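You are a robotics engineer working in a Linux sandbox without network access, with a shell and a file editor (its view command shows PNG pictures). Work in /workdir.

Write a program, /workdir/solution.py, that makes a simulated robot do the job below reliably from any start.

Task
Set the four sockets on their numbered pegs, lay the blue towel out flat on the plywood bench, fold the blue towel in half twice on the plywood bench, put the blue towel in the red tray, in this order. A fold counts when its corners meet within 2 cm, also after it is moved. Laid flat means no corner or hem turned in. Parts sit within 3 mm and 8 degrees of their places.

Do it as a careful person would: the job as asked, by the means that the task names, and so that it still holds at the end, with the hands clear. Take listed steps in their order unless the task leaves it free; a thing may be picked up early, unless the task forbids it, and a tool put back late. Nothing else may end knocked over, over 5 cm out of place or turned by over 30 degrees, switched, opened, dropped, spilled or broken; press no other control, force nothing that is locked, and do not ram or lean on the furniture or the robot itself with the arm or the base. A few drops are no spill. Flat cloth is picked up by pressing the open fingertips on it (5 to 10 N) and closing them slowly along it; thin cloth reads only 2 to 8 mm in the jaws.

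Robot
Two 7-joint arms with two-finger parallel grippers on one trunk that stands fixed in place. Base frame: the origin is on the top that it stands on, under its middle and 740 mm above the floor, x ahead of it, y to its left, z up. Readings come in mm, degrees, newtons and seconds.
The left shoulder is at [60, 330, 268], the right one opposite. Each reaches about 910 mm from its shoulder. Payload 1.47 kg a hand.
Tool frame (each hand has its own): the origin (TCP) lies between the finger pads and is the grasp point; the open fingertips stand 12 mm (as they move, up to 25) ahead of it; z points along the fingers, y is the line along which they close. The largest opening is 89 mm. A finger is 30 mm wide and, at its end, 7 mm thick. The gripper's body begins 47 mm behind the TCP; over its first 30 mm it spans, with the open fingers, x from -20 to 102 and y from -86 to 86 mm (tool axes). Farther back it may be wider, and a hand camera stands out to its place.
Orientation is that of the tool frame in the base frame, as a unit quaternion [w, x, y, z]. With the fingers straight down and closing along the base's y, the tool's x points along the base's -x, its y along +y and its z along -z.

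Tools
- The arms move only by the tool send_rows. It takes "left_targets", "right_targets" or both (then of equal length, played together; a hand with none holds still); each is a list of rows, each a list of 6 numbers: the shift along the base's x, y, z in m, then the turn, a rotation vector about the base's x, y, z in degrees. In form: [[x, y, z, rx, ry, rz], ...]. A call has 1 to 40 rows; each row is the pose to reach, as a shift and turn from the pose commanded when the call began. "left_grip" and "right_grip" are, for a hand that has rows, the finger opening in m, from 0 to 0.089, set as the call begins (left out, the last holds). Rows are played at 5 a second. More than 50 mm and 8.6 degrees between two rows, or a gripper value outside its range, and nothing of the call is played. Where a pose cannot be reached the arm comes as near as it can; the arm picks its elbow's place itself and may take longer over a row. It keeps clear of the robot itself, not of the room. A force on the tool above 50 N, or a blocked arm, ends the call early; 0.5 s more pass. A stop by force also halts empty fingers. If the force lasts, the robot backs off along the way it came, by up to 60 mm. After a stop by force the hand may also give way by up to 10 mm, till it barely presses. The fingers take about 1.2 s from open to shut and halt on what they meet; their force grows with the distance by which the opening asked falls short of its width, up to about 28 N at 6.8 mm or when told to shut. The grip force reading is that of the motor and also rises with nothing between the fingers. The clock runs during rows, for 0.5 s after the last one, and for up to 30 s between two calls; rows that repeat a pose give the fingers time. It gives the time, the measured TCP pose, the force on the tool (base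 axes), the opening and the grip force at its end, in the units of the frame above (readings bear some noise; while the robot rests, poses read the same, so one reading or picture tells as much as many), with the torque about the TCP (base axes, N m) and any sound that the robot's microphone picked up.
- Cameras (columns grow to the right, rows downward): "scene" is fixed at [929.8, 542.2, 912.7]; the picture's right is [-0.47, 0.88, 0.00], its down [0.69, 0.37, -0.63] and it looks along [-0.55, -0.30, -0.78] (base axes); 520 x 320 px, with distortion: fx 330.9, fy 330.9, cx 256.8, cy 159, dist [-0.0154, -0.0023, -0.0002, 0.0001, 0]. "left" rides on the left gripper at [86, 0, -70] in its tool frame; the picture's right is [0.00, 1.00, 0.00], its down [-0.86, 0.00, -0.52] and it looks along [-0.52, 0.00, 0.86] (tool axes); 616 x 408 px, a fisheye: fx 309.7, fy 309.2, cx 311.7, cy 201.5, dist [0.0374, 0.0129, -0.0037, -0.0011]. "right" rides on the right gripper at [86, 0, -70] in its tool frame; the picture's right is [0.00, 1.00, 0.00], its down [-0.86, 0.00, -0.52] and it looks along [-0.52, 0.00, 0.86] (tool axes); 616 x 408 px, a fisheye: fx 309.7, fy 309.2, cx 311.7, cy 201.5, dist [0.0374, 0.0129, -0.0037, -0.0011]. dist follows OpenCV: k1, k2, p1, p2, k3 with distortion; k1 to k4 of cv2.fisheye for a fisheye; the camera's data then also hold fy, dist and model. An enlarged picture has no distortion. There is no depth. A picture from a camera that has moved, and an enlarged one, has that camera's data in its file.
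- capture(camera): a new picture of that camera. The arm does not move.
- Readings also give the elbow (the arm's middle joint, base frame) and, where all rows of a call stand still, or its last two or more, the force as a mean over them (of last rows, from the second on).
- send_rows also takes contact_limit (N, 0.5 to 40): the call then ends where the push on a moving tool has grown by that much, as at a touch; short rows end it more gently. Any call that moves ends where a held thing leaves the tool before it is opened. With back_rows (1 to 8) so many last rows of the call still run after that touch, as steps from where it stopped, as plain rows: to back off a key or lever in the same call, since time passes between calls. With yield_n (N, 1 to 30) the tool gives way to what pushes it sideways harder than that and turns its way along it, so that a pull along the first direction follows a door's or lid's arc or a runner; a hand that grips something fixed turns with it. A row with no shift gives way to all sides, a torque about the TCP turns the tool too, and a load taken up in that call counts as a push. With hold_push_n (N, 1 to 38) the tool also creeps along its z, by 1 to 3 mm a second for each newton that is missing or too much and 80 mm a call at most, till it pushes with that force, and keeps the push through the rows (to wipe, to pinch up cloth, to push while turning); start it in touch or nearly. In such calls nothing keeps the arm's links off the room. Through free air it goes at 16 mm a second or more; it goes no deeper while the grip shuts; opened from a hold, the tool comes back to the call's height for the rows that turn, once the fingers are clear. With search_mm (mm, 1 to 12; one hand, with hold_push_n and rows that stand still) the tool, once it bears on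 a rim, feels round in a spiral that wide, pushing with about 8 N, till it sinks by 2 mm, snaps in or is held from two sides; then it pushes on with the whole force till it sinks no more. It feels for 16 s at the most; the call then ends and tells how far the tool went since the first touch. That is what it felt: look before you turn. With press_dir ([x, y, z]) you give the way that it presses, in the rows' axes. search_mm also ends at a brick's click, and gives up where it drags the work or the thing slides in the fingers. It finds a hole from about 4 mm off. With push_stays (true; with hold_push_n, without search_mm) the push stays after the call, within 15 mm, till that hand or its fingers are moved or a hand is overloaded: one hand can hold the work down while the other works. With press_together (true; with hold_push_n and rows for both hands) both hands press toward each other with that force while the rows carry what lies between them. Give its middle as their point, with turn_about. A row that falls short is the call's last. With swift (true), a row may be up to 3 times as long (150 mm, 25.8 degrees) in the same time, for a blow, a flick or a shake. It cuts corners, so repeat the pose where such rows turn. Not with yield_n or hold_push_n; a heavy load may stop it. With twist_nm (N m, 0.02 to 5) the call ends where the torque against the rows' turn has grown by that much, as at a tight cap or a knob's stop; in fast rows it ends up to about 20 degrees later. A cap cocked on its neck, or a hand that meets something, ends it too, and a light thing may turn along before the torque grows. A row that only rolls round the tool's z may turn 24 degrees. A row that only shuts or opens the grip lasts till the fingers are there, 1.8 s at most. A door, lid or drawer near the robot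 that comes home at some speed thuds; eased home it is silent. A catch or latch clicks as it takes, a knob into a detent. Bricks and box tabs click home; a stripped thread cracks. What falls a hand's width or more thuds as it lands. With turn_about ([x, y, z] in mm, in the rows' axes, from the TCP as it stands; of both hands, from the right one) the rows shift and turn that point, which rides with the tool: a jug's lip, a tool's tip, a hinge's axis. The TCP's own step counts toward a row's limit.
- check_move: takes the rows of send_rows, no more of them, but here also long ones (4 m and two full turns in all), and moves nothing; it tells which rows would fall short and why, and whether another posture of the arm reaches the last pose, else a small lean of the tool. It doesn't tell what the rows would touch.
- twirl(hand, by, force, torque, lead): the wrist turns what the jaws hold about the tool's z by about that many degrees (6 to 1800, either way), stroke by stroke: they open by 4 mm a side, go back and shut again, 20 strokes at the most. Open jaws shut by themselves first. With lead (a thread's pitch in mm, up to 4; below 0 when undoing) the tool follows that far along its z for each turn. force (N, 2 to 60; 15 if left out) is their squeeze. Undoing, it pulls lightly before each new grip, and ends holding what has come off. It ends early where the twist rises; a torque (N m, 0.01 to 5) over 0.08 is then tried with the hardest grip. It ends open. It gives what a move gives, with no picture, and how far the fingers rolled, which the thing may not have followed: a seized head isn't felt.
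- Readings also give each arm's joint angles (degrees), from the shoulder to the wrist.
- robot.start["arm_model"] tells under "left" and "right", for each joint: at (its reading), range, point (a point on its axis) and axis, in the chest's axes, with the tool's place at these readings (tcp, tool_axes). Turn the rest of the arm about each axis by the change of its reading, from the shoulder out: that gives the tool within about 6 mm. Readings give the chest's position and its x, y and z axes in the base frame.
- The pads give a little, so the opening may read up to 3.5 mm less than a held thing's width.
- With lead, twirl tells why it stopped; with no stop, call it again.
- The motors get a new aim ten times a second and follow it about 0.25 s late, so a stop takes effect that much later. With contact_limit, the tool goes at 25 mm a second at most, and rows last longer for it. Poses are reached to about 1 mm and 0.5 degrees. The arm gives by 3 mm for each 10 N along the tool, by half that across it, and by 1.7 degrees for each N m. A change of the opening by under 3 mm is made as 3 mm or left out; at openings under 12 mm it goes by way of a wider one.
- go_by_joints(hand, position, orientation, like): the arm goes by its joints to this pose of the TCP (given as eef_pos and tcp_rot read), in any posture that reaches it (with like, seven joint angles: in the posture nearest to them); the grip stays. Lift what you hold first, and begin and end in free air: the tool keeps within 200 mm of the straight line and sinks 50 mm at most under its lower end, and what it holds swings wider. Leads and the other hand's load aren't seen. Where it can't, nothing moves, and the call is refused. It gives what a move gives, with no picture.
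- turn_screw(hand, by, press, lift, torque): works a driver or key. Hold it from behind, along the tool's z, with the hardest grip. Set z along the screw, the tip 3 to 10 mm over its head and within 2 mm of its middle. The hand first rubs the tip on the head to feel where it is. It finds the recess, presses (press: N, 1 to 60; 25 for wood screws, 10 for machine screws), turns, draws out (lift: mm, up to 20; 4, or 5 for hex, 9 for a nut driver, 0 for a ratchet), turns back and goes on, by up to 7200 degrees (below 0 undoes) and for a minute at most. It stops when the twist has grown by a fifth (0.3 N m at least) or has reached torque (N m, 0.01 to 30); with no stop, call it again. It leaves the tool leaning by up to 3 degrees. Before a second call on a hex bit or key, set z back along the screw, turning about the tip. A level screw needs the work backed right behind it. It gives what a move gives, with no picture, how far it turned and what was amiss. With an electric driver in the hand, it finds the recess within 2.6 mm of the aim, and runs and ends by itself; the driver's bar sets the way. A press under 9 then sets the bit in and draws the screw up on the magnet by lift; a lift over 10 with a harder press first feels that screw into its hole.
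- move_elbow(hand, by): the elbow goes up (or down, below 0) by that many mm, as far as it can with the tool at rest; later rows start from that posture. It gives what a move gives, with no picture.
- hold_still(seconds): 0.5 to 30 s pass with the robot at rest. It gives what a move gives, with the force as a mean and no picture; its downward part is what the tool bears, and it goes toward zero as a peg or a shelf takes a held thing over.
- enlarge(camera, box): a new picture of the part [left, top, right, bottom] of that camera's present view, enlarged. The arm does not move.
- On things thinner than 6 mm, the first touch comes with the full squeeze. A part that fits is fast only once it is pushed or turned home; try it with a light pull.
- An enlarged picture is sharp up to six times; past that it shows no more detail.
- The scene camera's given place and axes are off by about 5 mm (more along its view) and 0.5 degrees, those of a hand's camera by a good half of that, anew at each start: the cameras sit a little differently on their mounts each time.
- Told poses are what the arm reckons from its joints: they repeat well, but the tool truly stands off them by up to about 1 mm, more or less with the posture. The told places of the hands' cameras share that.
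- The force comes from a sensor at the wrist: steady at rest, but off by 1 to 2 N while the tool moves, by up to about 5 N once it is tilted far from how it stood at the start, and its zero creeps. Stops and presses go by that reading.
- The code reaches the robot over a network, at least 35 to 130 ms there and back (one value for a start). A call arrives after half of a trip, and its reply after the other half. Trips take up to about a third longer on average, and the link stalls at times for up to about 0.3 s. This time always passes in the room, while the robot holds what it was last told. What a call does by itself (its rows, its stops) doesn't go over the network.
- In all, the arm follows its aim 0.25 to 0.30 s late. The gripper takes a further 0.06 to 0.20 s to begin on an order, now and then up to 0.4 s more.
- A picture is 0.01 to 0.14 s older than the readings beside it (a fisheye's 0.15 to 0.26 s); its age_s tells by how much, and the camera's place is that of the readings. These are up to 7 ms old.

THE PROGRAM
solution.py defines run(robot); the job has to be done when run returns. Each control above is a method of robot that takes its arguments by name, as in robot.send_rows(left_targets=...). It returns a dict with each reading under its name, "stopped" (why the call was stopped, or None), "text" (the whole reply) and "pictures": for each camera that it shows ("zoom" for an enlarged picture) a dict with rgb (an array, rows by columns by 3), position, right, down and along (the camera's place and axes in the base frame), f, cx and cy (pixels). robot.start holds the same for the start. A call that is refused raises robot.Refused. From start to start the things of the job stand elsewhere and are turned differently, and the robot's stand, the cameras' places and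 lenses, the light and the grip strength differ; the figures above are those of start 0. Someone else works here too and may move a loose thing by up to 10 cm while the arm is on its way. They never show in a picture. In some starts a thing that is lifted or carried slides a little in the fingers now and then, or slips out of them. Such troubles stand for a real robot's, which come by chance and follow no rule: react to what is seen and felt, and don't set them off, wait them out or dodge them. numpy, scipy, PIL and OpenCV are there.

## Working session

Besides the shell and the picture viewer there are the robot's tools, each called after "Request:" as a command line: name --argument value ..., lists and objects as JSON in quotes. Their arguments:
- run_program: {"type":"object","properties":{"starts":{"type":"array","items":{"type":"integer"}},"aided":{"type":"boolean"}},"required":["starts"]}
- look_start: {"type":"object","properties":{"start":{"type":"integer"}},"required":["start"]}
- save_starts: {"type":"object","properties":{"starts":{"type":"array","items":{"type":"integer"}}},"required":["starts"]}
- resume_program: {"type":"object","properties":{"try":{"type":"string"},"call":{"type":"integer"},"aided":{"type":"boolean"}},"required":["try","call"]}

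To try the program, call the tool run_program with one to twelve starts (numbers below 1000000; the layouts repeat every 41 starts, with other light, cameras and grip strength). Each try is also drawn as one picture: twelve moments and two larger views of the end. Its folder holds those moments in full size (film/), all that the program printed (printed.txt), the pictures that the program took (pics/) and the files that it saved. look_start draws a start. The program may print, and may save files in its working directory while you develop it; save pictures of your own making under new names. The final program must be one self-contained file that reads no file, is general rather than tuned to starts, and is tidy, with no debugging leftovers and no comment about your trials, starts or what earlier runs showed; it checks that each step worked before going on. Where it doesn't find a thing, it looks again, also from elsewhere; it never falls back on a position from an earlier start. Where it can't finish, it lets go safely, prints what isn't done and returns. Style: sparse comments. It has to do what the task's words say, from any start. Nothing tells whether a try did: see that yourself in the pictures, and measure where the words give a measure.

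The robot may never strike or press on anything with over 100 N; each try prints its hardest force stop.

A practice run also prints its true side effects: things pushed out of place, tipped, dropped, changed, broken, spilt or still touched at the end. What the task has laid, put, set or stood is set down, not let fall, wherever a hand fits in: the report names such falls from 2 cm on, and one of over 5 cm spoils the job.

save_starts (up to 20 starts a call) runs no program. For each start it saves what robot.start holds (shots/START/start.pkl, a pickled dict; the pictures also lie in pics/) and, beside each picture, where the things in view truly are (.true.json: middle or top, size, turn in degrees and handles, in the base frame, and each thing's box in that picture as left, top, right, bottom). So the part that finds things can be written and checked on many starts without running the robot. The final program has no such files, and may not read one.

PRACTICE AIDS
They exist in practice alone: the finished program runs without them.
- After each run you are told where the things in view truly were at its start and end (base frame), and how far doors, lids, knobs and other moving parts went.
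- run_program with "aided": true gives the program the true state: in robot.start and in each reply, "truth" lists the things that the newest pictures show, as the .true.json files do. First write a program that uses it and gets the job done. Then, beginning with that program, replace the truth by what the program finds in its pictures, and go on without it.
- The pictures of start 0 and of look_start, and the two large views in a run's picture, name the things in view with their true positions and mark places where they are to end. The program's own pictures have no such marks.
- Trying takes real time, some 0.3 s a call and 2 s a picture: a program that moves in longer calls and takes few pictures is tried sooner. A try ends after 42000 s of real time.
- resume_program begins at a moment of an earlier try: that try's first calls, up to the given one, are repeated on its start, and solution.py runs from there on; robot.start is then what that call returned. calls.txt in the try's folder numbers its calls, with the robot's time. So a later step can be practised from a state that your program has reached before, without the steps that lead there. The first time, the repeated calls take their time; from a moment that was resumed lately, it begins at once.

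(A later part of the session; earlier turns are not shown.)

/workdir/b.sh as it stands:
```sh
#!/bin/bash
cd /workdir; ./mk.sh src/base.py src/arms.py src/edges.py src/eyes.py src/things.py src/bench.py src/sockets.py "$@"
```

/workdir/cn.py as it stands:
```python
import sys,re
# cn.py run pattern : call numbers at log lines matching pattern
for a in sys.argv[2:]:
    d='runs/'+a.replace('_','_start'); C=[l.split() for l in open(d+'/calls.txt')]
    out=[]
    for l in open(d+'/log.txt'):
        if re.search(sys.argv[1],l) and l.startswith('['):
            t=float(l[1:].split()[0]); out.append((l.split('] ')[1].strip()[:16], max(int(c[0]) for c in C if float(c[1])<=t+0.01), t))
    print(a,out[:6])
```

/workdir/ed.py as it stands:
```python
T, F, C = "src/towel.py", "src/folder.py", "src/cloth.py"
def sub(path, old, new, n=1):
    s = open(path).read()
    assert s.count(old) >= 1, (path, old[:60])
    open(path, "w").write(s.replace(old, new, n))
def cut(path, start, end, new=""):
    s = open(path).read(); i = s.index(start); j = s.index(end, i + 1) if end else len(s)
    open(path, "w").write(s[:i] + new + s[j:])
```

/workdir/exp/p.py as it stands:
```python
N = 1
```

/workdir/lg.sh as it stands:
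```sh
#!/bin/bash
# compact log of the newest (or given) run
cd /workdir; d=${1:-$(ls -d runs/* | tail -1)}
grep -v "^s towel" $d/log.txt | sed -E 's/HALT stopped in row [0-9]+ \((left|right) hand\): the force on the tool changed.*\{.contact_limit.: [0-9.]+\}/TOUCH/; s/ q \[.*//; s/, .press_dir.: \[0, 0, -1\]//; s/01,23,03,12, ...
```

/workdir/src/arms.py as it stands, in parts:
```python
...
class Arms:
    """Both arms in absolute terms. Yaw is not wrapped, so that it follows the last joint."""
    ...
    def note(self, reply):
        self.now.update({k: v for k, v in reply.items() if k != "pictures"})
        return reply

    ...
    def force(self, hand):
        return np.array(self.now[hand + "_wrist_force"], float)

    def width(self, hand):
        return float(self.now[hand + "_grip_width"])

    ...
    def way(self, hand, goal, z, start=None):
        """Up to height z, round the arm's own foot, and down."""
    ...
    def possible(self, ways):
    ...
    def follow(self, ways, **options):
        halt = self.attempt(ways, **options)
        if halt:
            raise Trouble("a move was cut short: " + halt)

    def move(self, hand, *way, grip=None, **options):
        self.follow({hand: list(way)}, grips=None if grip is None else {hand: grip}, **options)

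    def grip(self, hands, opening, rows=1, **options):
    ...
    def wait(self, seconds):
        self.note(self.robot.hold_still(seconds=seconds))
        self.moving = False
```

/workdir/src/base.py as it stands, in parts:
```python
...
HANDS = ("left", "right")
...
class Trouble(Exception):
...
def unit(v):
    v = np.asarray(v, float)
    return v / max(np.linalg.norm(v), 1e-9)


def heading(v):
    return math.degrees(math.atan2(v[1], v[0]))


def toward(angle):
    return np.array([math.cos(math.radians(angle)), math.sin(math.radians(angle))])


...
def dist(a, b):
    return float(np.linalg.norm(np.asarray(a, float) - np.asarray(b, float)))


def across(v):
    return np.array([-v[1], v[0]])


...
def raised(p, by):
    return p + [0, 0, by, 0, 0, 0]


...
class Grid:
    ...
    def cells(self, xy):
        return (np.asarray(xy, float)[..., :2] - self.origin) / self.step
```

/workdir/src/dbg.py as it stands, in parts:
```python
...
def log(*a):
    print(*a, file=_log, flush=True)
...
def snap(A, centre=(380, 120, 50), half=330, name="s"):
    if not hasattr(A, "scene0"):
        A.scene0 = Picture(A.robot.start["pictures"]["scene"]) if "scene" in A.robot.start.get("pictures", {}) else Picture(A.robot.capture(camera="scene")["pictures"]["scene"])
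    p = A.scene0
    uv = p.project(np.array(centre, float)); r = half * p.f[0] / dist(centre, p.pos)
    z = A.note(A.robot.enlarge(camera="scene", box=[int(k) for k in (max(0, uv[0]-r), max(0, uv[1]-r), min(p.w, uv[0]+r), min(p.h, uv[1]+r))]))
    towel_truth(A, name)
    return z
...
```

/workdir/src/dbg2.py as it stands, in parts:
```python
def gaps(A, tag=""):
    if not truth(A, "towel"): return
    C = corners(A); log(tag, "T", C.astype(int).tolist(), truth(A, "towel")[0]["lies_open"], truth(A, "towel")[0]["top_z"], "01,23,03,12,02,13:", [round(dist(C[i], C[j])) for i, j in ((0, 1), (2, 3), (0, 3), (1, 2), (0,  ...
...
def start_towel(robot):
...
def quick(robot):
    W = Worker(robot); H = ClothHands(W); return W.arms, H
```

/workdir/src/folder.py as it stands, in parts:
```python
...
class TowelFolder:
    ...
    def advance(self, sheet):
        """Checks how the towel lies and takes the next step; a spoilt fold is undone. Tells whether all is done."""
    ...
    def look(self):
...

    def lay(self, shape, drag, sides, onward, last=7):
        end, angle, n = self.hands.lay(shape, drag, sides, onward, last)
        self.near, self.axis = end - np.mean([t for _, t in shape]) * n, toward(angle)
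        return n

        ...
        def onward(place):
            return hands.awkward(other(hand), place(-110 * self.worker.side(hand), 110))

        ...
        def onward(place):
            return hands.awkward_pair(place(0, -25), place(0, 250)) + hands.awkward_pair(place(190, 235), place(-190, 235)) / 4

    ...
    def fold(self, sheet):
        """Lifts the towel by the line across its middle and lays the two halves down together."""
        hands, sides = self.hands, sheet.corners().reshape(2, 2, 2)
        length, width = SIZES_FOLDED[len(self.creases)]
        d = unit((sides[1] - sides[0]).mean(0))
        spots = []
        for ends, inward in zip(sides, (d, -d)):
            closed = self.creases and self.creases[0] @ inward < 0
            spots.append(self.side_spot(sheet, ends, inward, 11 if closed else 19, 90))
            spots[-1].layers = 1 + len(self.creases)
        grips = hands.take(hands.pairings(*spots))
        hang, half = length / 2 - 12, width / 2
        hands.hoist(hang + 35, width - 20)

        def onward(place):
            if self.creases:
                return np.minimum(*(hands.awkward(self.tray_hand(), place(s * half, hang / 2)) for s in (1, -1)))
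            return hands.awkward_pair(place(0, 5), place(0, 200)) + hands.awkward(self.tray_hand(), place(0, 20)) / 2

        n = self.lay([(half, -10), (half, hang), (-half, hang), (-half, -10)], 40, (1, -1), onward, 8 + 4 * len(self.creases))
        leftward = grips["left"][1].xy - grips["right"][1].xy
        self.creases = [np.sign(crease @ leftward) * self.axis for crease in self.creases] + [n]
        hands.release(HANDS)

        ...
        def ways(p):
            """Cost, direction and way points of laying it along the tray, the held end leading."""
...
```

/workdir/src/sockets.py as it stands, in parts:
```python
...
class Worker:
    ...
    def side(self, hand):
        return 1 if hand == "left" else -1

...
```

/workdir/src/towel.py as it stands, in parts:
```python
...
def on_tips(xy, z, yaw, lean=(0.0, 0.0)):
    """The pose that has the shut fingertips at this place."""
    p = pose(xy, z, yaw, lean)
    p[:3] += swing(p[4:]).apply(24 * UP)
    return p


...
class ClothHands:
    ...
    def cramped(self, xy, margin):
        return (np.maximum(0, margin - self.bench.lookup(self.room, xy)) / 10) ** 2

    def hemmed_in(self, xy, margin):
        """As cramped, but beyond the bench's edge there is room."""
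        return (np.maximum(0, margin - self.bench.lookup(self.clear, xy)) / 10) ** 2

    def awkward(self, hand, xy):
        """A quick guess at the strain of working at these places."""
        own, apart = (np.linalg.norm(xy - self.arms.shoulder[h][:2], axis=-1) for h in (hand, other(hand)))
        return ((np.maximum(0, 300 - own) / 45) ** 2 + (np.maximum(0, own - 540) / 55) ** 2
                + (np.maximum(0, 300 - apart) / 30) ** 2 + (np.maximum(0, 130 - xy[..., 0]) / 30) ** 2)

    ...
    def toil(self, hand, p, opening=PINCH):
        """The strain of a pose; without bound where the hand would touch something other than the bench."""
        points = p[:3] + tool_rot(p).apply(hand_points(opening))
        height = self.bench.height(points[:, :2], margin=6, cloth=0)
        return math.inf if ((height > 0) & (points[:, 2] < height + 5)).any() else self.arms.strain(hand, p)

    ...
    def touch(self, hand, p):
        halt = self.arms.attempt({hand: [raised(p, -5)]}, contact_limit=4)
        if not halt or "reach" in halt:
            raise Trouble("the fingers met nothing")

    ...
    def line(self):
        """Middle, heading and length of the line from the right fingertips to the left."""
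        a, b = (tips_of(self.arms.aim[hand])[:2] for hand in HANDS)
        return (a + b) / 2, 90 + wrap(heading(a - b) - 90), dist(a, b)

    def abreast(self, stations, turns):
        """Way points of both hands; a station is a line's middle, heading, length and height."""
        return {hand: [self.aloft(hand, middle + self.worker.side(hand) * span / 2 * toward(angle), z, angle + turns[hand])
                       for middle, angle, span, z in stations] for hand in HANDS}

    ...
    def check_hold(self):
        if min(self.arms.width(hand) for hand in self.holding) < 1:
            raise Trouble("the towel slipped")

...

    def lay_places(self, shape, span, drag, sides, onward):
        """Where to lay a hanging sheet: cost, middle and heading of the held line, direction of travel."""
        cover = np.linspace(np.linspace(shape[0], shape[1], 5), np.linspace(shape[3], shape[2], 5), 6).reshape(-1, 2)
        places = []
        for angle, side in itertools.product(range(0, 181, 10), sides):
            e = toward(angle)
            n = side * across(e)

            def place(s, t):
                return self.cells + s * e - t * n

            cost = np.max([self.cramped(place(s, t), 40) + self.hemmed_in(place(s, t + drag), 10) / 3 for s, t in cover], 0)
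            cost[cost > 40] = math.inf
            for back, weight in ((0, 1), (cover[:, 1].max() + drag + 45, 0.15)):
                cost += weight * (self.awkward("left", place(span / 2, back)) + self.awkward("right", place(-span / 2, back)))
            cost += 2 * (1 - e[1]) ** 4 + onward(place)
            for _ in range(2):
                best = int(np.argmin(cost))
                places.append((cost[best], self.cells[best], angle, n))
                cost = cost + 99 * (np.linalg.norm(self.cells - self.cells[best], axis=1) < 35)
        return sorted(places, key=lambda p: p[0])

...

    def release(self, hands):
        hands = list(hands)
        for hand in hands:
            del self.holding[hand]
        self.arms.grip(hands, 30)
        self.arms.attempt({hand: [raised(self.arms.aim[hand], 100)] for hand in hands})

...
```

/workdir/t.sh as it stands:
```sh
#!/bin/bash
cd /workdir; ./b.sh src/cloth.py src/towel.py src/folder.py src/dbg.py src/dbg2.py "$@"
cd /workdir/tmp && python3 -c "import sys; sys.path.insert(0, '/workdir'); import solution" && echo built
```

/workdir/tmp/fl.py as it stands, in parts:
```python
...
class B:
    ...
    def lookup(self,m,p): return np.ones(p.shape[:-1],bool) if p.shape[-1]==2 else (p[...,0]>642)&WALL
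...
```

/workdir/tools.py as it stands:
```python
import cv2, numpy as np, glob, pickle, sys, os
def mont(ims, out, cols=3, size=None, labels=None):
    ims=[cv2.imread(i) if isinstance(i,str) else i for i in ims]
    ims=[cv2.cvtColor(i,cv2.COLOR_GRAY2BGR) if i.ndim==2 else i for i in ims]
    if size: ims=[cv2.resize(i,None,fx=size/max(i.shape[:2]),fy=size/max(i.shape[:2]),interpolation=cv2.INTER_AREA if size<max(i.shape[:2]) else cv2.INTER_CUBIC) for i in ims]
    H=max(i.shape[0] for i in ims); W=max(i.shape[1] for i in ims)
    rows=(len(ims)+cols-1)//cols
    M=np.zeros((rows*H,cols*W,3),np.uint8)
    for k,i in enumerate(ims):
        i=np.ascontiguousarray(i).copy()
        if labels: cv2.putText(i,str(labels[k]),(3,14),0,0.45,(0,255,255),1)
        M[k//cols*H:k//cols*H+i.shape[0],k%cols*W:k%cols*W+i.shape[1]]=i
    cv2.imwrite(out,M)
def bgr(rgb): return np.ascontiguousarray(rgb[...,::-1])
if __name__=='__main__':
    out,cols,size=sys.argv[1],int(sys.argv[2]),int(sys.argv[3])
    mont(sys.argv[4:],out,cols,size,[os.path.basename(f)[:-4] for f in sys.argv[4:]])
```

View /workdir/start0/pics/000_scene.png

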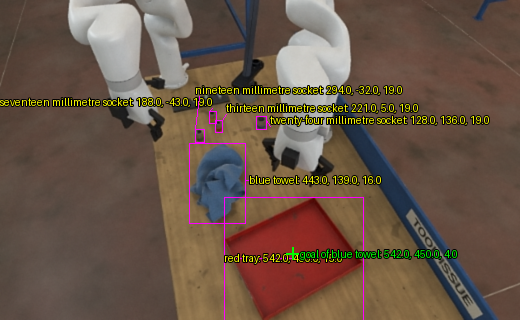

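```bash
cd /workdir && cp -r src old/src_090 && python3 - <<'E'
from ed import *
cut(T, "    def lay_places(self", "    def release(self", '''    def brushing(self, hang, run, last):
        """As descent, but the lower end is drawn in over an edge, run short of the end, so that no corner hooks under."""
        return [(run + 60, hang + 22), (run + 60, hang - 65), (run - hang / 2, 0.45 * hang), (run - 0.95 * hang, hang / 3), (0, last)]

    def edges(self):
        """For each free side of the bench: the way in from there, and how far in the cells lie."""
        corners = self.bench.corners
        for a, b in zip(corners, np.roll(corners, -1, 0)):
            n = unit(2 * corners.mean(0) - a - b)
            if not self.bench.lookup(self.bench.wall, (a + b) / 2):
                yield n, (self.cells - a) @ n - 10

    def lay_places(self, shape, span, drag, sides, onward, last, brushed):
        """Where to lay a hanging sheet: cost, middle and heading of the held line, direction of travel, descent."""
        cover = np.linspace(np.linspace(shape[0], shape[1], 5), np.linspace(shape[3], shape[2], 5), 6).reshape(-1, 2)
        hang, places = cover[:, 1].max(), []
        runs = [(angle, side * across(toward(angle)), None) for angle in range(0, 181, 10) for side in sides]
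        runs += [(heading(across(n)) % 180, n, run) for n, run in self.edges() if brushed]
        for angle, n, run in runs:
            e = toward(angle)

            def place(s, t):
                return self.cells + s * e - np.multiply.outer(t, n)

            cost = np.max([self.cramped(place(s, t), 40) + self.hemmed_in(place(s, t + drag), 10) / 3 for s, t in cover], 0)
            cost[cost > 40] = math.inf
            start = hang + drag + 45 if run is None else run + 60
            for back, weight in ((0, 1), (start, 0.15)):
                cost += weight * (self.awkward("left", place(span / 2, back)) + self.awkward("right", place(-span / 2, back)))
            cost += 2 * (1 - e[1]) ** 4 + onward(place) + (40 * brushed if run is None else ((run - hang - 50) / 25) ** 2)
            for _ in range(2):
                best = int(np.argmin(cost))
                descent = self.descent(hang, drag, last) if run is None else self.brushing(hang, run[best], last)
                places.append((cost[best], self.cells[best], angle, n, descent))
                cost = cost + 99 * (np.linalg.norm(self.cells - self.cells[best], axis=1) < 35)
        return sorted(places, key=lambda p: p[0])

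    def lay(self, shape, drag, sides, onward, last=7, brushed=False):
        """Draws what hangs between the hands down on the bench; shape is its outline along and behind the held line."""
        arms, turns = self.arms, self.turns()
        middle, angle_now, span = self.line()
        options = []
        for cost, end, angle, n, descent in self.lay_places(shape, span, drag, sides, onward, last, brushed)[:30]:
            down = [(end - back * n, angle, span - 3, z) for back, z in descent]
            over = [(middle + s * (down[0][0] - middle), angle_now + s * (angle - angle_now), *down[0][2:])
                    for s in (0.25, 0.5, 0.75, 1)]
            over, down = self.abreast(over, turns), self.abreast(down, turns)
            cost += sum(max(self.toil(hand, p) for p in down[hand]) for hand in HANDS)
            options.append((cost + abs(angle - angle_now) / 60, (end, angle, n), over, down))
        for cost, place, over, down in sorted(options, key=lambda o: o[0]):
            if cost < math.inf and arms.possible({hand: over[hand] + down[hand] for hand in HANDS}):
                arms.follow(over, speed=140)
                arms.wait(0.5)
                self.check_hold()
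                arms.follow(down, speed=110)
                return place
        raise Trouble("there is no room for the towel")

''')
sub(F, '''    def lay(self, shape, drag, sides, onward, last=7):
        end, angle, n = self.hands.lay(shape, drag, sides, onward, last)''', '''    def lay(self, shape, *how):
        end, angle, n = self.hands.lay(shape, *how)''')
sub(F, "onward, 8 + 4 * len(self.creases))", "onward, 8 + 4 * len(self.creases), True)")
E
cat > exp/e60.py <<'E'
_fo = Arms.follow
def _fo2(self, ways, **o):
    if o.get("speed") == 110 and len(ways) == 2:
        for i in range(len(ways["left"])):
            _fo(self, {h: [ways[h][i]] for h in ways}, **o)
            c = (ways["left"][i] + ways["right"][i]) / 2; c0 = (ways["left"][0] + ways["right"][0]) / 2
            snap(self, (*((c + c0) / 2)[:2], 40), 200); gaps(self, f"   D{i}")
    else:
        _fo(self, ways, **o)
Arms.follow = _fo2
def run(robot):
    F = start_towel(robot); A = F.arms
    for k in range(2):
        F.advance(F.look())
    F.look()
E
./t.sh exp/e30.py exp/e60.py
```

```text
built
```

Request:
resume_program --try "090_start7" --call 241 --aided true

```text
start 7: the program ran to its end; ended at 502 s after 97 calls; force stops 0; side effects: none; picture: runs/091_start7/film.png
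truly, at the start (base frame, mm): thirteen millimetre socket middle [75.0, 16.0, 19.0], turned 43.0 degrees; seventeen millimetre socket middle [285.0, -185.0, 19.0], turned -86.0 degrees; nineteen millimetre socket middle [129.0, 147.0, 19.0], turned 145.0 degrees; twenty-four millimetre socket middle [236.0, -88.0, 19.0], turned -150.0 degrees; blue towel middle [381.0, 144.0, 16.0], its own corners [[342.0, 88.0, 1.0], [489.0, 168.0, 1.0], [450.0, 202.0, 24.0], [233.0, 94.0, 1.0]], 26% lying open; plywood bench top [318.0, 247.0, 0.0], turned 45.0 degrees; red tray top [602.0, 400.0, 4.0], turned 60.0 degrees; red tray middle [602.0, 400.0, 15.0], turned 60.0 degrees
truly, at the end (base frame, mm): thirteen millimetre socket middle [188.0, -191.0, 31.0], turned 44.0 degrees; seventeen millimetre socket middle [151.0, -154.0, 31.0], turned -44.0 degrees; nineteen millimetre socket middle [115.0, -117.0, 31.0], turned -137.0 degrees; twenty-four millimetre socket middle [78.0, -81.0, 31.0], turned -136.0 degrees; blue towel middle [309.0, -54.0, 5.0], its own corners [[441.0, -86.0, 6.0], [437.0, -87.0, 2.0], [435.0, -92.0, 1.0], [398.0, -137.0, 1.0]], 28% lying open; plywood bench top [318.0, 247.0, 0.0], turned 45.0 degrees; red tray top [602.0, 400.0, 4.0], turned 60.0 degrees
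```

```bash
cd /workdir && G="LOOK|T \[|lay|STEP|TROUB|imposs" W=200 ./lg.sh; ls runs/091_start7/pics | grep zoom | grep png; python3 tools.py tmp/m.png 5 320 runs/091_start7/pics/*zoom.png
```

```text
[379.6 #2] LOOK Sheet(area 97.6 box 452x293 hid 0 ([588. 63.] a83 f4) ([330. 426.] a93 f3) ([ 93. 262.] a90 f3) ([354. -93.] a94 f5)) misfit [12, 87, 135] faults [0.5 0.6 0.4 0.3]
 T [[593, 60, 2], [328, 429, 1], [84, 262, 1], [355, -102, 1]] 0.99 8.0 [454, 454, 288, 296, 548, 532]
[379.6 #2] STEP fold
 impossible {'right': '[234.6 91.4 24. 34.2 0. 0. ]', 'left': '[442.3 233.2 24. 34.2 0. 0. ]'} row 5: the arm would meet the other arm; short by 119.0 mm and 11.0 de
 HANG T [[468, 237, 29], [455, 240, 29], [208, 79, 29], [222, 86, 31]] 0.05 257.0 [13, 16, 289, 295, 304, 279]
 D0 T [[595, -58, 21], [582, -59, 21], [374, -269, 20], [385, -259, 21]] 0.05 248.0 [13, 15, 291, 296, 306, 281]
 D1 T [[599, -62, -66], [585, -62, -66], [375, -269, -67], [386, -260, -66]] 0.05 161.0 [14, 14, 291, 295, 305, 281]
 D2 T [[562, -31, -67], [549, -29, -69], [337, -234, -63], [350, -228, -61]] 0.29 108.0 [13, 14, 289, 295, 303, 282]
 D3 T [[535, -4, 4], [530, -7, 1], [316, -214, 1], [325, -204, 3]] 0.42 84.0 [7, 14, 290, 298, 303, 284]
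 D4 T [[517, 14, 4], [512, 10, 1], [297, -197, 1], [306, -187, 3]] 0.49 21.0 [7, 14, 291, 298, 305, 285]
[425.9 #4 cpu0.5] lay -> ([260. 60.], 45.00, [-0.7 0.7])
[437.6 #5] LOOK Sheet(area 50.5 box 300x227 hid 0 ([515. 12.] a88 f3) ([361. 172.] a86 f4) ([149. -34.] a88 f4) ([ 298. -191.] a92 f3)) misfit [88, 5, 54] faults [11.3 11.3 11.2 11.2]
 T [[517, 13, 4], [512, 10, 1], [297, -197, 1], [306, -187, 3]] 0.51 10.0 [7, 14, 291, 298, 304, 285]
[437.6 #5] STEP fold
 HANG T [[413, -83, 25], [408, -86, 24], [400, -97, 23], [397, -102, 64]] 0.08 182.0 [6, 41, 46, 14, 19, 44]
 D0 T [[509, -26, 19], [502, -29, 19], [494, -39, 19], [488, -42, 60]] 0.08 171.0 [8, 42, 49, 13, 20, 45]
 D1 T [[476, -53, 2], [471, -53, 1], [465, -63, 1], [423, -100, 19]] 0.13 129.0 [5, 59, 73, 12, 15, 70]
 D2 T [[461, -69, 3], [457, -69, 1], [451, -78, 1], [403, -125, 2]] 0.18 103.0 [4, 67, 81, 11, 14, 78]
 D3 T [[450, -80, 5], [446, -80, 1], [442, -87, 1], [401, -133, 1]] 0.22 76.0 [6, 62, 72, 8, 11, 70]
 D4 T [[443, -88, 5], [439, -87, 1], [436, -94, 1], [397, -138, 1]] 0.24 49.0 [6, 59, 68, 8, 10, 66]
 D5 T [[441, -89, 5], [436, -89, 2], [434, -93, 1], [397, -138, 1]] 0.25 29.0 [6, 58, 66, 5, 9, 63]
[489.5 #7 cpu0.5] lay -> ([260. -80.], 130, [-0.8 -0.6])
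 PEEK T [[441, -86, 6], [437, -87, 2], [435, -92, 1], [398, -137, 1]] 0.28 21.0 [6, 58, 67, 5, 10, 63]
[502.0 #8] LOOK Sheet(area 27.5 box 240x168 hid 0 ([ 308. -188.] a89 f5) ([439. -87.] a91 f2) ([295. 88.] a85 f4) ([180. -6.] a94 f2)) misfit [142, 57, 15] faults [16.9 17. 16.6 16.6]
 T [[441, -86, 6], [437, -87, 2], [435, -92, 1], [398, -137, 1]] 0.28 21.0 [6, 58, 67, 5, 10, 63]
312_zoom.png
317_zoom.png
319_zoom.png
321_zoom.png
323_zoom.png
325_zoom.png
358_zoom.png
363_zoom.png
365_zoom.png
368_zoom.png
370_zoom.png
372_zoom.png
374_zoom.png
```

View /workdir/tmp/m.png

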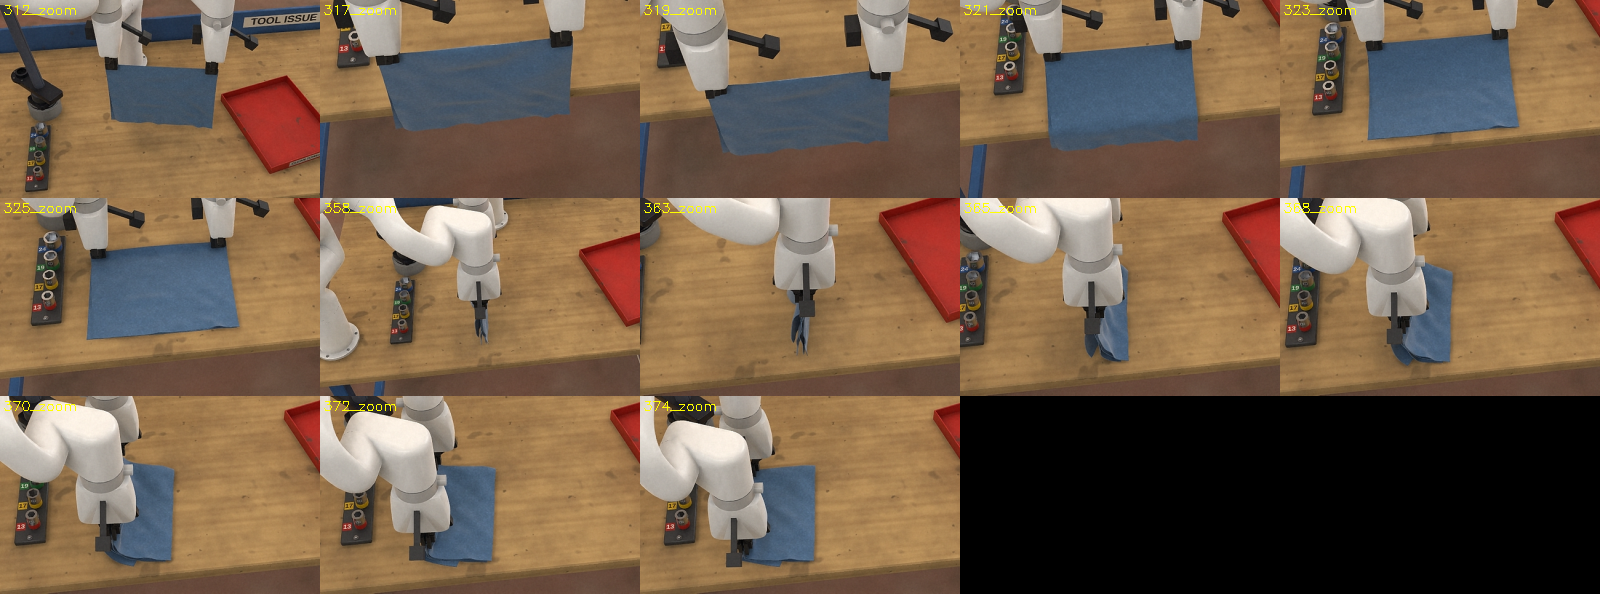

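```bash
cd /workdir && cat > tmp/sh.py <<'E'
import sys,re,glob,numpy as np
def C(l): return np.array(eval(re.search(r'T (\[\[.*\]\])',l).group(1)),float)
u=lambda v:v/np.linalg.norm(v)
def rel(c):
    e=u((c[3]+c[2]-c[0]-c[1])[:2]); n=np.array([-e[1],e[0]])
    return ' '.join(f"({(a-b)[:2]@e:4.0f}{(a-b)[:2]@n:4.0f}{(a-b)[2]:4.0f})" for a,b in ((c[0],c[1]),(c[3],c[2])))
for d in sorted(sum((glob.glob(f'runs/{a}*/log.txt') for a in sys.argv[1:]),[])):
    L=open(d).read().split('\n'); last=None; st=0
    for i,l in enumerate(L):
        if 'LOOK' in l and ' T [' in L[i+1]:
            c=C(L[i+1]); area=float(re.search(r'area ([\d.]+)',l).group(1))
            if last is not None and 45<area<58:
                e=u((last[3]+last[2]-last[0]-last[1])[:2])
                print(d[5:-8], 'before lat', [round((a-b)[:2]@e) for a,b in ((last[0],last[1]),(last[3],last[2]))], 'hang',rel(hang) if hang is not None else '', 'laid',rel(c))
            last=c if area>90 else None; hang=None
        if 'HANG' in l: hang=C(l)
E
python3 tmp/sh.py 07 08 09; grep -E "hold_push|take" runs/091_start7/log.txt | tail -12 | cut -c1-200 | sed 's/q \[.*//; s/{.hold_push_n.: \([0-9.]*\), .press_dir.: .0, 0, -1.}/P\1/'; python3 tools.py tmp/m.png 2 600 runs/091_start7/pics/36[35]_zoom.png
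```

```text
072_start1 before lat [-6, -18] hang  laid (  -4  -9  -3) (  -7  -3   0)
073_start1 before lat [-6, -18] hang  laid (-435-136   3) (-427-125  10)
080_start1 before lat [-6, -18] hang  laid (  -3 -10  -3) ( -16 -19   0)
086_start3 before lat [-23, -29] hang  laid ( 386 162   0) ( 370-160  -2)
090_start17 before lat [10, 16] hang (  -2   3   2) (   4   2  -3) laid (   1   6  -4) (   4   0  -2)
090_start26 before lat [-14, -24] hang (  -9   4  -1) ( -14  15   5) laid (  -9   3   2) ( -13  -1  13)
090_start3 before lat [-20, -35] hang (  -1 -12 -19) (  -4 -14   1) laid (   2 -28   0) (  -2 -13   5)
090_start38 before lat [-11, -21] hang (  -6 -15 -10) (  -9 -21   0) laid (  -9   1  -6) (  -9  -6  -2)
090_start7 before lat [-11, -19] hang (  -9   9   0) ( -15   1   2) laid (  -8   4   2) ( -12   4   2)
091_start7 before lat [-11, -19] hang (  -9   9   0) ( -16   2   2) laid (  -6   1   3) ( -13  -1   2)
    {'right': 36.0, 'left': 36.0} P7 r t 398.2 [232.8  88.7  25.8] [34. -0. -0.] F [-0.7 -2.7  8.4] w 36.9 0.5 
    {'right': 36.0, 'left': 36.0} P7 l t 398.2 [443.8 232.9  25.7] [34.  0.  0.] F [-1.7  1.3  7. ] w 35.9 0.8 
    {'right': 0, 'left': 0} P7 r t 404.0 [233.3  89.   26.2] [34.  0. -0.] F [ 0.6 -0.4  7.2] w 2.9 2.9 
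    {'right': 0, 'left': 0} P7 l t 404.0 [445.1 231.9  26.2] [34.  0.  0.] F [-2.3  1.1  8.7] w 2.9 4.1 
[407.3 #4 cpu0.6] take  -> {right: ([234.6  91.4  24.   34.2   0.    0. ], Spot), left: ([442.3 233.2  24.   34.2   0.    0. ], Spot)}
    {'left': 36.0, 'right': 36.0} P16 l t 453.5 [260.   60.1  25.8] [-46.   1.  -0.] F [-2.2  1.  15.5] w 35.1 2.1 
    {'left': 36.0, 'right': 36.0} P16 r t 453.5 [396.1 -76.9  26.6] [-46.  -0.  -0.] F [-2.5 -2.3 15.5] w 36.5 2.3 
    {'left': 0, 'right': 0} P16 l t 459.8 [261.2  59.5  26.5] [-46.   1.  -1.] F [-2.9  2.3 22.4] w 5.5 4.3 
    {'left': 0, 'right': 0} P16 r t 459.8 [397.8 -75.2  26.9] [-46.   0.  -0.] F [-1.1 -1.6 16.3] w 2.1 8.5 
    {'right': 44.0} P22.4 r t 467.9 [394.3 -78.5  25.6] [-46.  -1.  -0.] F [-3.2 -2.8 21.5] w 45.2 4.1 
    {'right': 0} P22.4 r t 471.3 [397.6 -76.   27. ] [-46.   1.   1.] F [ 1.1  0.5 23. ] w 3.6 25.5 
[471.3 #7 cpu0.6] take  -> {left: ([260.6  61.6  24.  -46.2   0.   -0. ], Spot), right: ([394.9 -77.8  24.  -46.2   0.   -0. ], Spot)}
```

View /workdir/tmp/m.png

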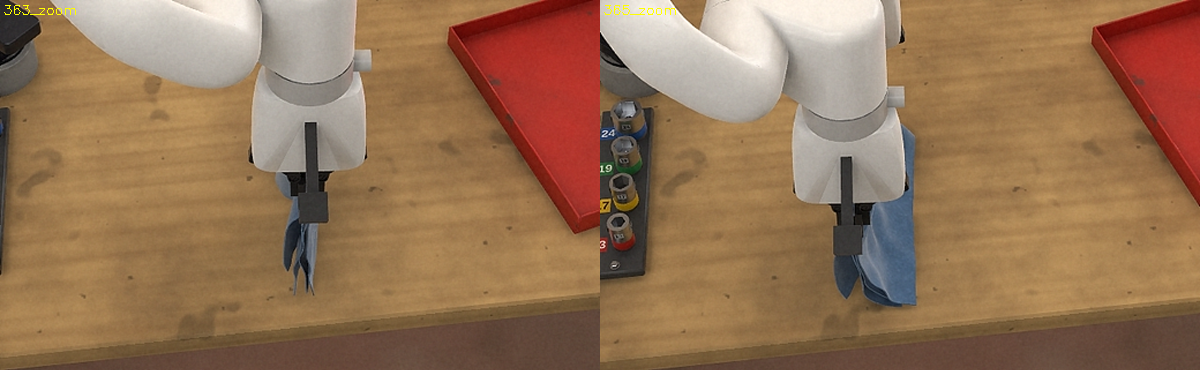

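```bash
cd /workdir && grep -hE "hold_push_n.: (16|22)" runs/090_start*/log.txt | grep ": 0" | cut -c1-220 | sed 's/q \[.*//; s/{.hold_push_n.: \([0-9.]*\), .press_dir.: .0, 0, -1.}/P\1/; s/.*} P/P/'; python3 cn.py "STEP fold" 091_7
cat > exp/e61.py <<'E'
def run(robot):
    A, H = quick(robot)
    A.note(robot.capture(camera="scene")); C = corners(A)[:, :2]
    a, b = (C[0] + C[1]) / 2, (C[2] + C[3]) / 2
    if a[1] < b[1]: a, b = b, a
    e = unit(a - b); n = across(e); m = (a + b) / 2
    first = True
    for inset, half, press, opening in PLAN:
        P = {h: on_tips(m + inset * n + H.worker.side(h) * half * e, 0, heading(-n)) for h in HANDS}
        if first:
            for h in sorted(HANDS, key=lambda h: dist(A.aim[h][:2], m)): A.move(h, *A.way(h, raised(P[h], 60), 200), grip=opening)
        first = False
        A.follow({h: [raised(P[h], 60), raised(P[h], 16)] for h in HANDS}, grips={h: opening for h in HANDS})
        for h in HANDS: H.touch(h, P[h])
        A.grip(HANDS, opening, rows=5, hold_push_n=press, press_dir=[0, 0, -1]); f = [A.force(h)[2] for h in HANDS]
        A.grip(HANDS, 0, rows=4, hold_push_n=press, press_dir=[0, 0, -1]); w = [A.width(h) for h in HANDS]
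        A.follow({h: [raised(P[h], 8)] for h in HANDS})
        print(inset, half, press, opening, np.round(f), w, [A.width(h) for h in HANDS])
        A.grip(HANDS, 36); A.follow({h: [raised(P[h], 60)] for h in HANDS})
    snap(A, (*(m + 80 * n), 0), 180)
E
echo "PLAN = [(19, 70, 28, 36), (80, 95, 28, 36), (140, 80, 28, 36)]" > exp/p.py; ./t.sh exp/p.py exp/e61.py
```

```text
P16 r t 601.3 [214.8 -73.3  26.6] [50.  0.  0.] F [2.2 1.2 3.4] w 2.5 26.7 
P16 l t 601.3 [339.5  71.7  27.1] [50.  0. -1.] F [-6.2  2.4 25.7] w 2.8 10.9 
   HALT stopped in row 1 (right hand): the force on the tool passed its limit at 60 N (the readings are from after the stop); the commanded pose is now the me {'right': 0, 'left': 0} {'hold_push_n': 22.4, 'press_dir': [0
   HALT stopped in row 1 (right hand): the force on the tool passed its limit at 60 N (the readings are from after the stop); the commanded pose is now the me {'right': 0, 'left': 0} {'hold_push_n': 22.4, 'press_dir': [0
P16 l t 374.3 [238.4 101.7  26.8] [-50.   0.  -0.] F [ 2.1 -1.6  6.5] w 4.1 6.8 
P16 r t 374.3 [365.8 -44.2  27.1] [-50.   0.   0.] F [-2.1 -0.6 16.7] w 7.3 25.9 
P22.4 l t 384.3 [236.3 103.7  26.5] [-50.   0.  -0.] F [ 1.6 -1.5  8.5] w 3.5 27.7 
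P16 r t 420.0 [213.9 -58.4  26.9] [39.  0.  0.] F [ 0.1 -0.1 16.4] w 2.2 11.5 
P16 l t 420.0 [372.4  59.6  27.3] [38. -0. -0.] F [-2.1 -0.5 16.8] w 4.1 10.5 
P22.4 r t 431.5 [212.  -63.   26.3] [38. -0.  0.] F [0.  0.2 8.3] w 3.3 27.9 
P16 r t 423.9 [306.3 -73.8  27.4] [40.  0.  0.] F [ 0.2  0.9 15.9] w 3.9 3.1 
P16 l t 423.9 [451.8  43.1  26.8] [40.  0. -0.] F [-1.7  0.8 15.6] w 4.4 6.3 
P22.4 r t 438.0 [306.9 -76.9  27.1] [39.  1.  0.] F [-1.2 -2.3 24.3] w 5.3 19.6 
P22.4 l t 438.0 [454.1  42.6  26.5] [40.  0. -0.] F [-0.8  0.3 23.2] w 3.7 27.2 
P16 l t 452.3 [238.8 102.8  26.5] [-51.   0.  -0.] F [ 0.7 -1.2  5.9] w 3.6 5.7 
P16 r t 452.3 [363.7 -44.5  27.3] [-51.   1.   0.] F [-3.2 -1.1 17.9] w 5.1 3.8 
P22.4 l t 467.4 [235.  104.6  26.1] [-50.   0.  -0.] F [ 0.9 -1.  12.4] w 3.6 24.7 
P22.4 r t 467.4 [368.6 -39.9  27.7] [-50.   1.   1.] F [ 1.4  1.2 22.5] w 9.7 25.1 
091_7 [('STEP fold', 250, 379.6), ('STEP fold', 291, 437.6)]
built
```

```bash
cd /workdir && for s in 7 38 3 17; do echo == $s; grep -h -A22 -m1 "hold_push_n.: 16" runs/090_start$s/log.txt | grep -E " t [0-9]|HANG" | sed -E 's/q \[.*//; s/\{.hold_push_n.: ([0-9.]*), .press_dir.: .0, 0, -1.\}/P\1/; s/HALT.*changed.*\}/TOUCH/; s/HALT.*limit.*me /STOP/; s/\{.[a-z]*.: ([0-9.]*)[^}]*\}/g\1/; s/\[ *[-0-9.]+ +[-0-9.]+ +([-0-9.]+) *\] \[[^]]*\] F \[ *[-0-9.]+ +[-0-9.]+ +([-0-9.]+) *\]/z\1 F\2/; s/ +/ /g; s/ t [0-9.]*//' | cut -c1-100 | paste -sd'|'; done
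```

```text
== 7
 g36.0 P16 l z25.3 F11.9 w 36.9 1.6 | g36.0 P16 r z26.6 F15.4 w 36.5 2.3 | g0 P16 l z26.5 F5.9 w 3.6 5.7 | g0 P16 r z27.3 F17.9 w 5.1 3.8 | g6.5 l z27.2 F0.8 w 7.2 0.0 | g6.5 r z28.2 F1. w 6.5 0.7 | g0 l z27.3 F0.2 w 3.2 21.8 | g0 r z28.4 F0.8 w 2.1 23.5 | g44.0 l z33.1 F0.1 w 43.1 0.0 | TOUCH l z25.8 F1.9 w 43.1 0.1 | g44.0 r z41.1 F0.4 w 43.5 0.0 | TOUCH r z36.1 F0.2 w 43.5 0.0 | g44.0 P22.4 l z24.5 F21.2 w 45.6 4.7 | g44.0 P22.4 r z25.4 F23.3 w 45.6 5.9 | g0 P22.4 l z26.1 F12.4 w 3.6 24.7 | g0 P22.4 r z27.7 F22.5 w 9.7 25.1 | TOUCH l z185.4 F-0.5 w 3.6 25.2 | TOUCH r z180. F-0.3 w 4.4 25.1 | HANG T [[388, -48, 30], [367, -40, 18], [358, -56, 18], [360, -62, 42]] 0.07 184.0 01,23,03,12,02,1
== 38
 g36.0 P16 r z26.9 F12.8 w 36.8 1.2 | g36.0 P16 l z26.3 F14.7 w 37.3 1.8 | g0 P16 r z27.4 F15.9 w 3.9 3.1 | g0 P16 l z26.8 F15.6 w 4.4 6.3 | g6.5 r z28.3 F1.7 w 6.9 0.0 | g6.5 l z27.4 F0.4 w 6.9 0.1 | g0 r z28.3 F0.7 w 2.3 24.4 | g0 l z27.4 F-0.1 w 3.2 24.6 | g44.0 r z34.7 F0.2 w 44.4 0.1 | TOUCH r z26.8 F3.1 w 44.4 0.4 | g44.0 l z40.5 F-0.4 w 43.2 0.1 | TOUCH l z26. F0.9 w 43.2 0.2 | g44.0 P22.4 r z24.9 F24.1 w 46.5 5.8 | g44.0 P22.4 l z25.3 F22.7 w 45.3 5.0 | g0 P22.4 r z27.1 F24.3 w 5.3 19.6 | g0 P22.4 l z26.5 F23.2 w 3.7 27.2 | g30 r z29.2 F0.1 w 29.7 0.2 
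== 3
 g36.0 P16 r z25.6 F9.7 w 36.3 0.7 | g36.0 P16 l z26.9 F14.5 w 36.3 2.6 | g0 P16 r z26.9 F16.4 w 2.2 11.5 | g0 P16 l z27.3 F16.8 w 4.1 10.5 | g6.5 r z27.9 F0.3 w 7.0 0.0 | g6.5 l z28.1 F0.5 w 7.0 0.1 | g0 r z28. F0.5 w 2.2 22.9 | g0 l z28.1 F-0.2 w 3.3 23.3 | g44.0 r z35.6 F0.2 w 44.0 0.1 | TOUCH r z25.4 F2.3 w 44.0 0.1 | g44.0 P22.4 r z24.2 F22.7 w 45.5 5.6 | g0 P22.4 r z26.3 F8.3 w 3.3 27.9 | TOUCH l z193.6 F-0.9 w 3.3 23.7 | TOUCH r z187.1 F-0.3 w 3.3 28.0 | HANG T [[405, 49, 40], [372, 41, 39], [364, 58, 32], [362, 80, 39]] 0.08 189.0 01,23,03,12,02,13: [| g30 l z36.2 F-0.4 w 30.3 0.1 | g30 r z35.2 F0. w 30.0 0.0 | g89.0 l z260.1 F-0.3 w 88.4 0.1 
== 17
 g36.0 P16 r z25.9 F14.3 w 36.7 1.5 | g36.0 P16 l z26.5 F13.9 w 36.1 1.6 | g0 P16 r z26.6 F3.4 w 2.5 26.7 | g0 P16 l z27.1 F25.7 w 2.8 10.9 | g6.5 l z27.9 F0.8 w 5.6 0.3 | g0 l z28.1 F0.5 w 2.5 26.8 | g44.0 r z35.1 F0.1 w 43.7 0.2 | TOUCH r z25.8 F2.1 w 43.7 0.4 | g44.0 l z41.1 F-0.2 w 43.7 0.1 | TOUCH l z26.6 F1.7 w 43.7 0.1 | g44.0 P22.4 r z24.2 F19.4 w 45.9 4.5 | g44.0 P22.4 l z25.3 F21.9 w 45.6 4.9 | STOPg0 P22.4 r z26.8 F2.1 w 3.1 27.4 | STOPg0 P22.4 l z27.5 F2.4 w 4.8 3.0 | g6.5 l z27.4 F4.1 w 5.6 0.3 | g0 l z27.3 F3.8 w 3.9 27.3 | {'contact_limit': 2.2} l z192.5 F-0.3 w 3.6 26.3 | {'contact_limit': 2.2} r z192.5 F0. w 3.1 26.2 | HANG T [[350, 73, 32], [360, 82, 49], [349, 94, 54], [337, 85, 33]] 0.09 195.0 01,23,03,12,02,13: [
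```

Request:
resume_program --try "091_start7" --call 291 --aided true

```text
start 7: the program crashed; ended at 460 s after 11 calls; force stops 0; side effects: none; picture: runs/092_start7/film.png
truly, at the start (base frame, mm): thirteen millimetre socket middle [75.0, 16.0, 19.0], turned 43.0 degrees; seventeen millimetre socket middle [285.0, -185.0, 19.0], turned -86.0 degrees; nineteen millimetre socket middle [129.0, 147.0, 19.0], turned 145.0 degrees; twenty-four millimetre socket middle [236.0, -88.0, 19.0], turned -150.0 degrees; blue towel middle [381.0, 144.0, 16.0], its own corners [[342.0, 88.0, 1.0], [489.0, 168.0, 1.0], [450.0, 202.0, 24.0], [233.0, 94.0, 1.0]], 26% lying open; plywood bench top [318.0, 247.0, 0.0], turned 45.0 degrees; red tray top [602.0, 400.0, 4.0], turned 60.0 degrees; red tray middle [602.0, 400.0, 15.0], turned 60.0 degrees
truly, at the end (base frame, mm): thirteen millimetre socket middle [188.0, -191.0, 31.0], turned 44.0 degrees; seventeen millimetre socket middle [151.0, -154.0, 31.0], turned -44.0 degrees; nineteen millimetre socket middle [115.0, -117.0, 31.0], turned -137.0 degrees; twenty-four millimetre socket middle [78.0, -81.0, 31.0], turned -136.0 degrees; blue towel middle [334.0, -17.0, 3.0], its own corners [[514.0, -13.0, 4.0], [511.0, -10.0, 1.0], [287.0, -199.0, 1.0], [303.0, -188.0, 2.0]], 50% lying open; plywood bench top [318.0, 247.0, 0.0], turned 45.0 degrees; red tray top [602.0, 400.0, 4.0], turned 60.0 degrees
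19 70 28 36 [27. 26.] [2.5, 2.9] [2.5, 2.9]
Traceback (most recent call last):
  File "solution.py", line 2451, in run
    A.grip(HANDS, 36); A.follow({h: [raised(P[h], 60)] for h in HANDS})
                       ~~~~~~~~^^^^^^^^^^^^^^^^^^^^^^^^^^^^^^^^^^^^^^^^
  File "solution.py", line 401, in follow
    raise Trouble("a move was cut short: " + halt)
<run_path>.Trouble: a move was cut short: stopped in row 2 (right hand): the held thing left the tool; the commanded pose is now the measured one
```

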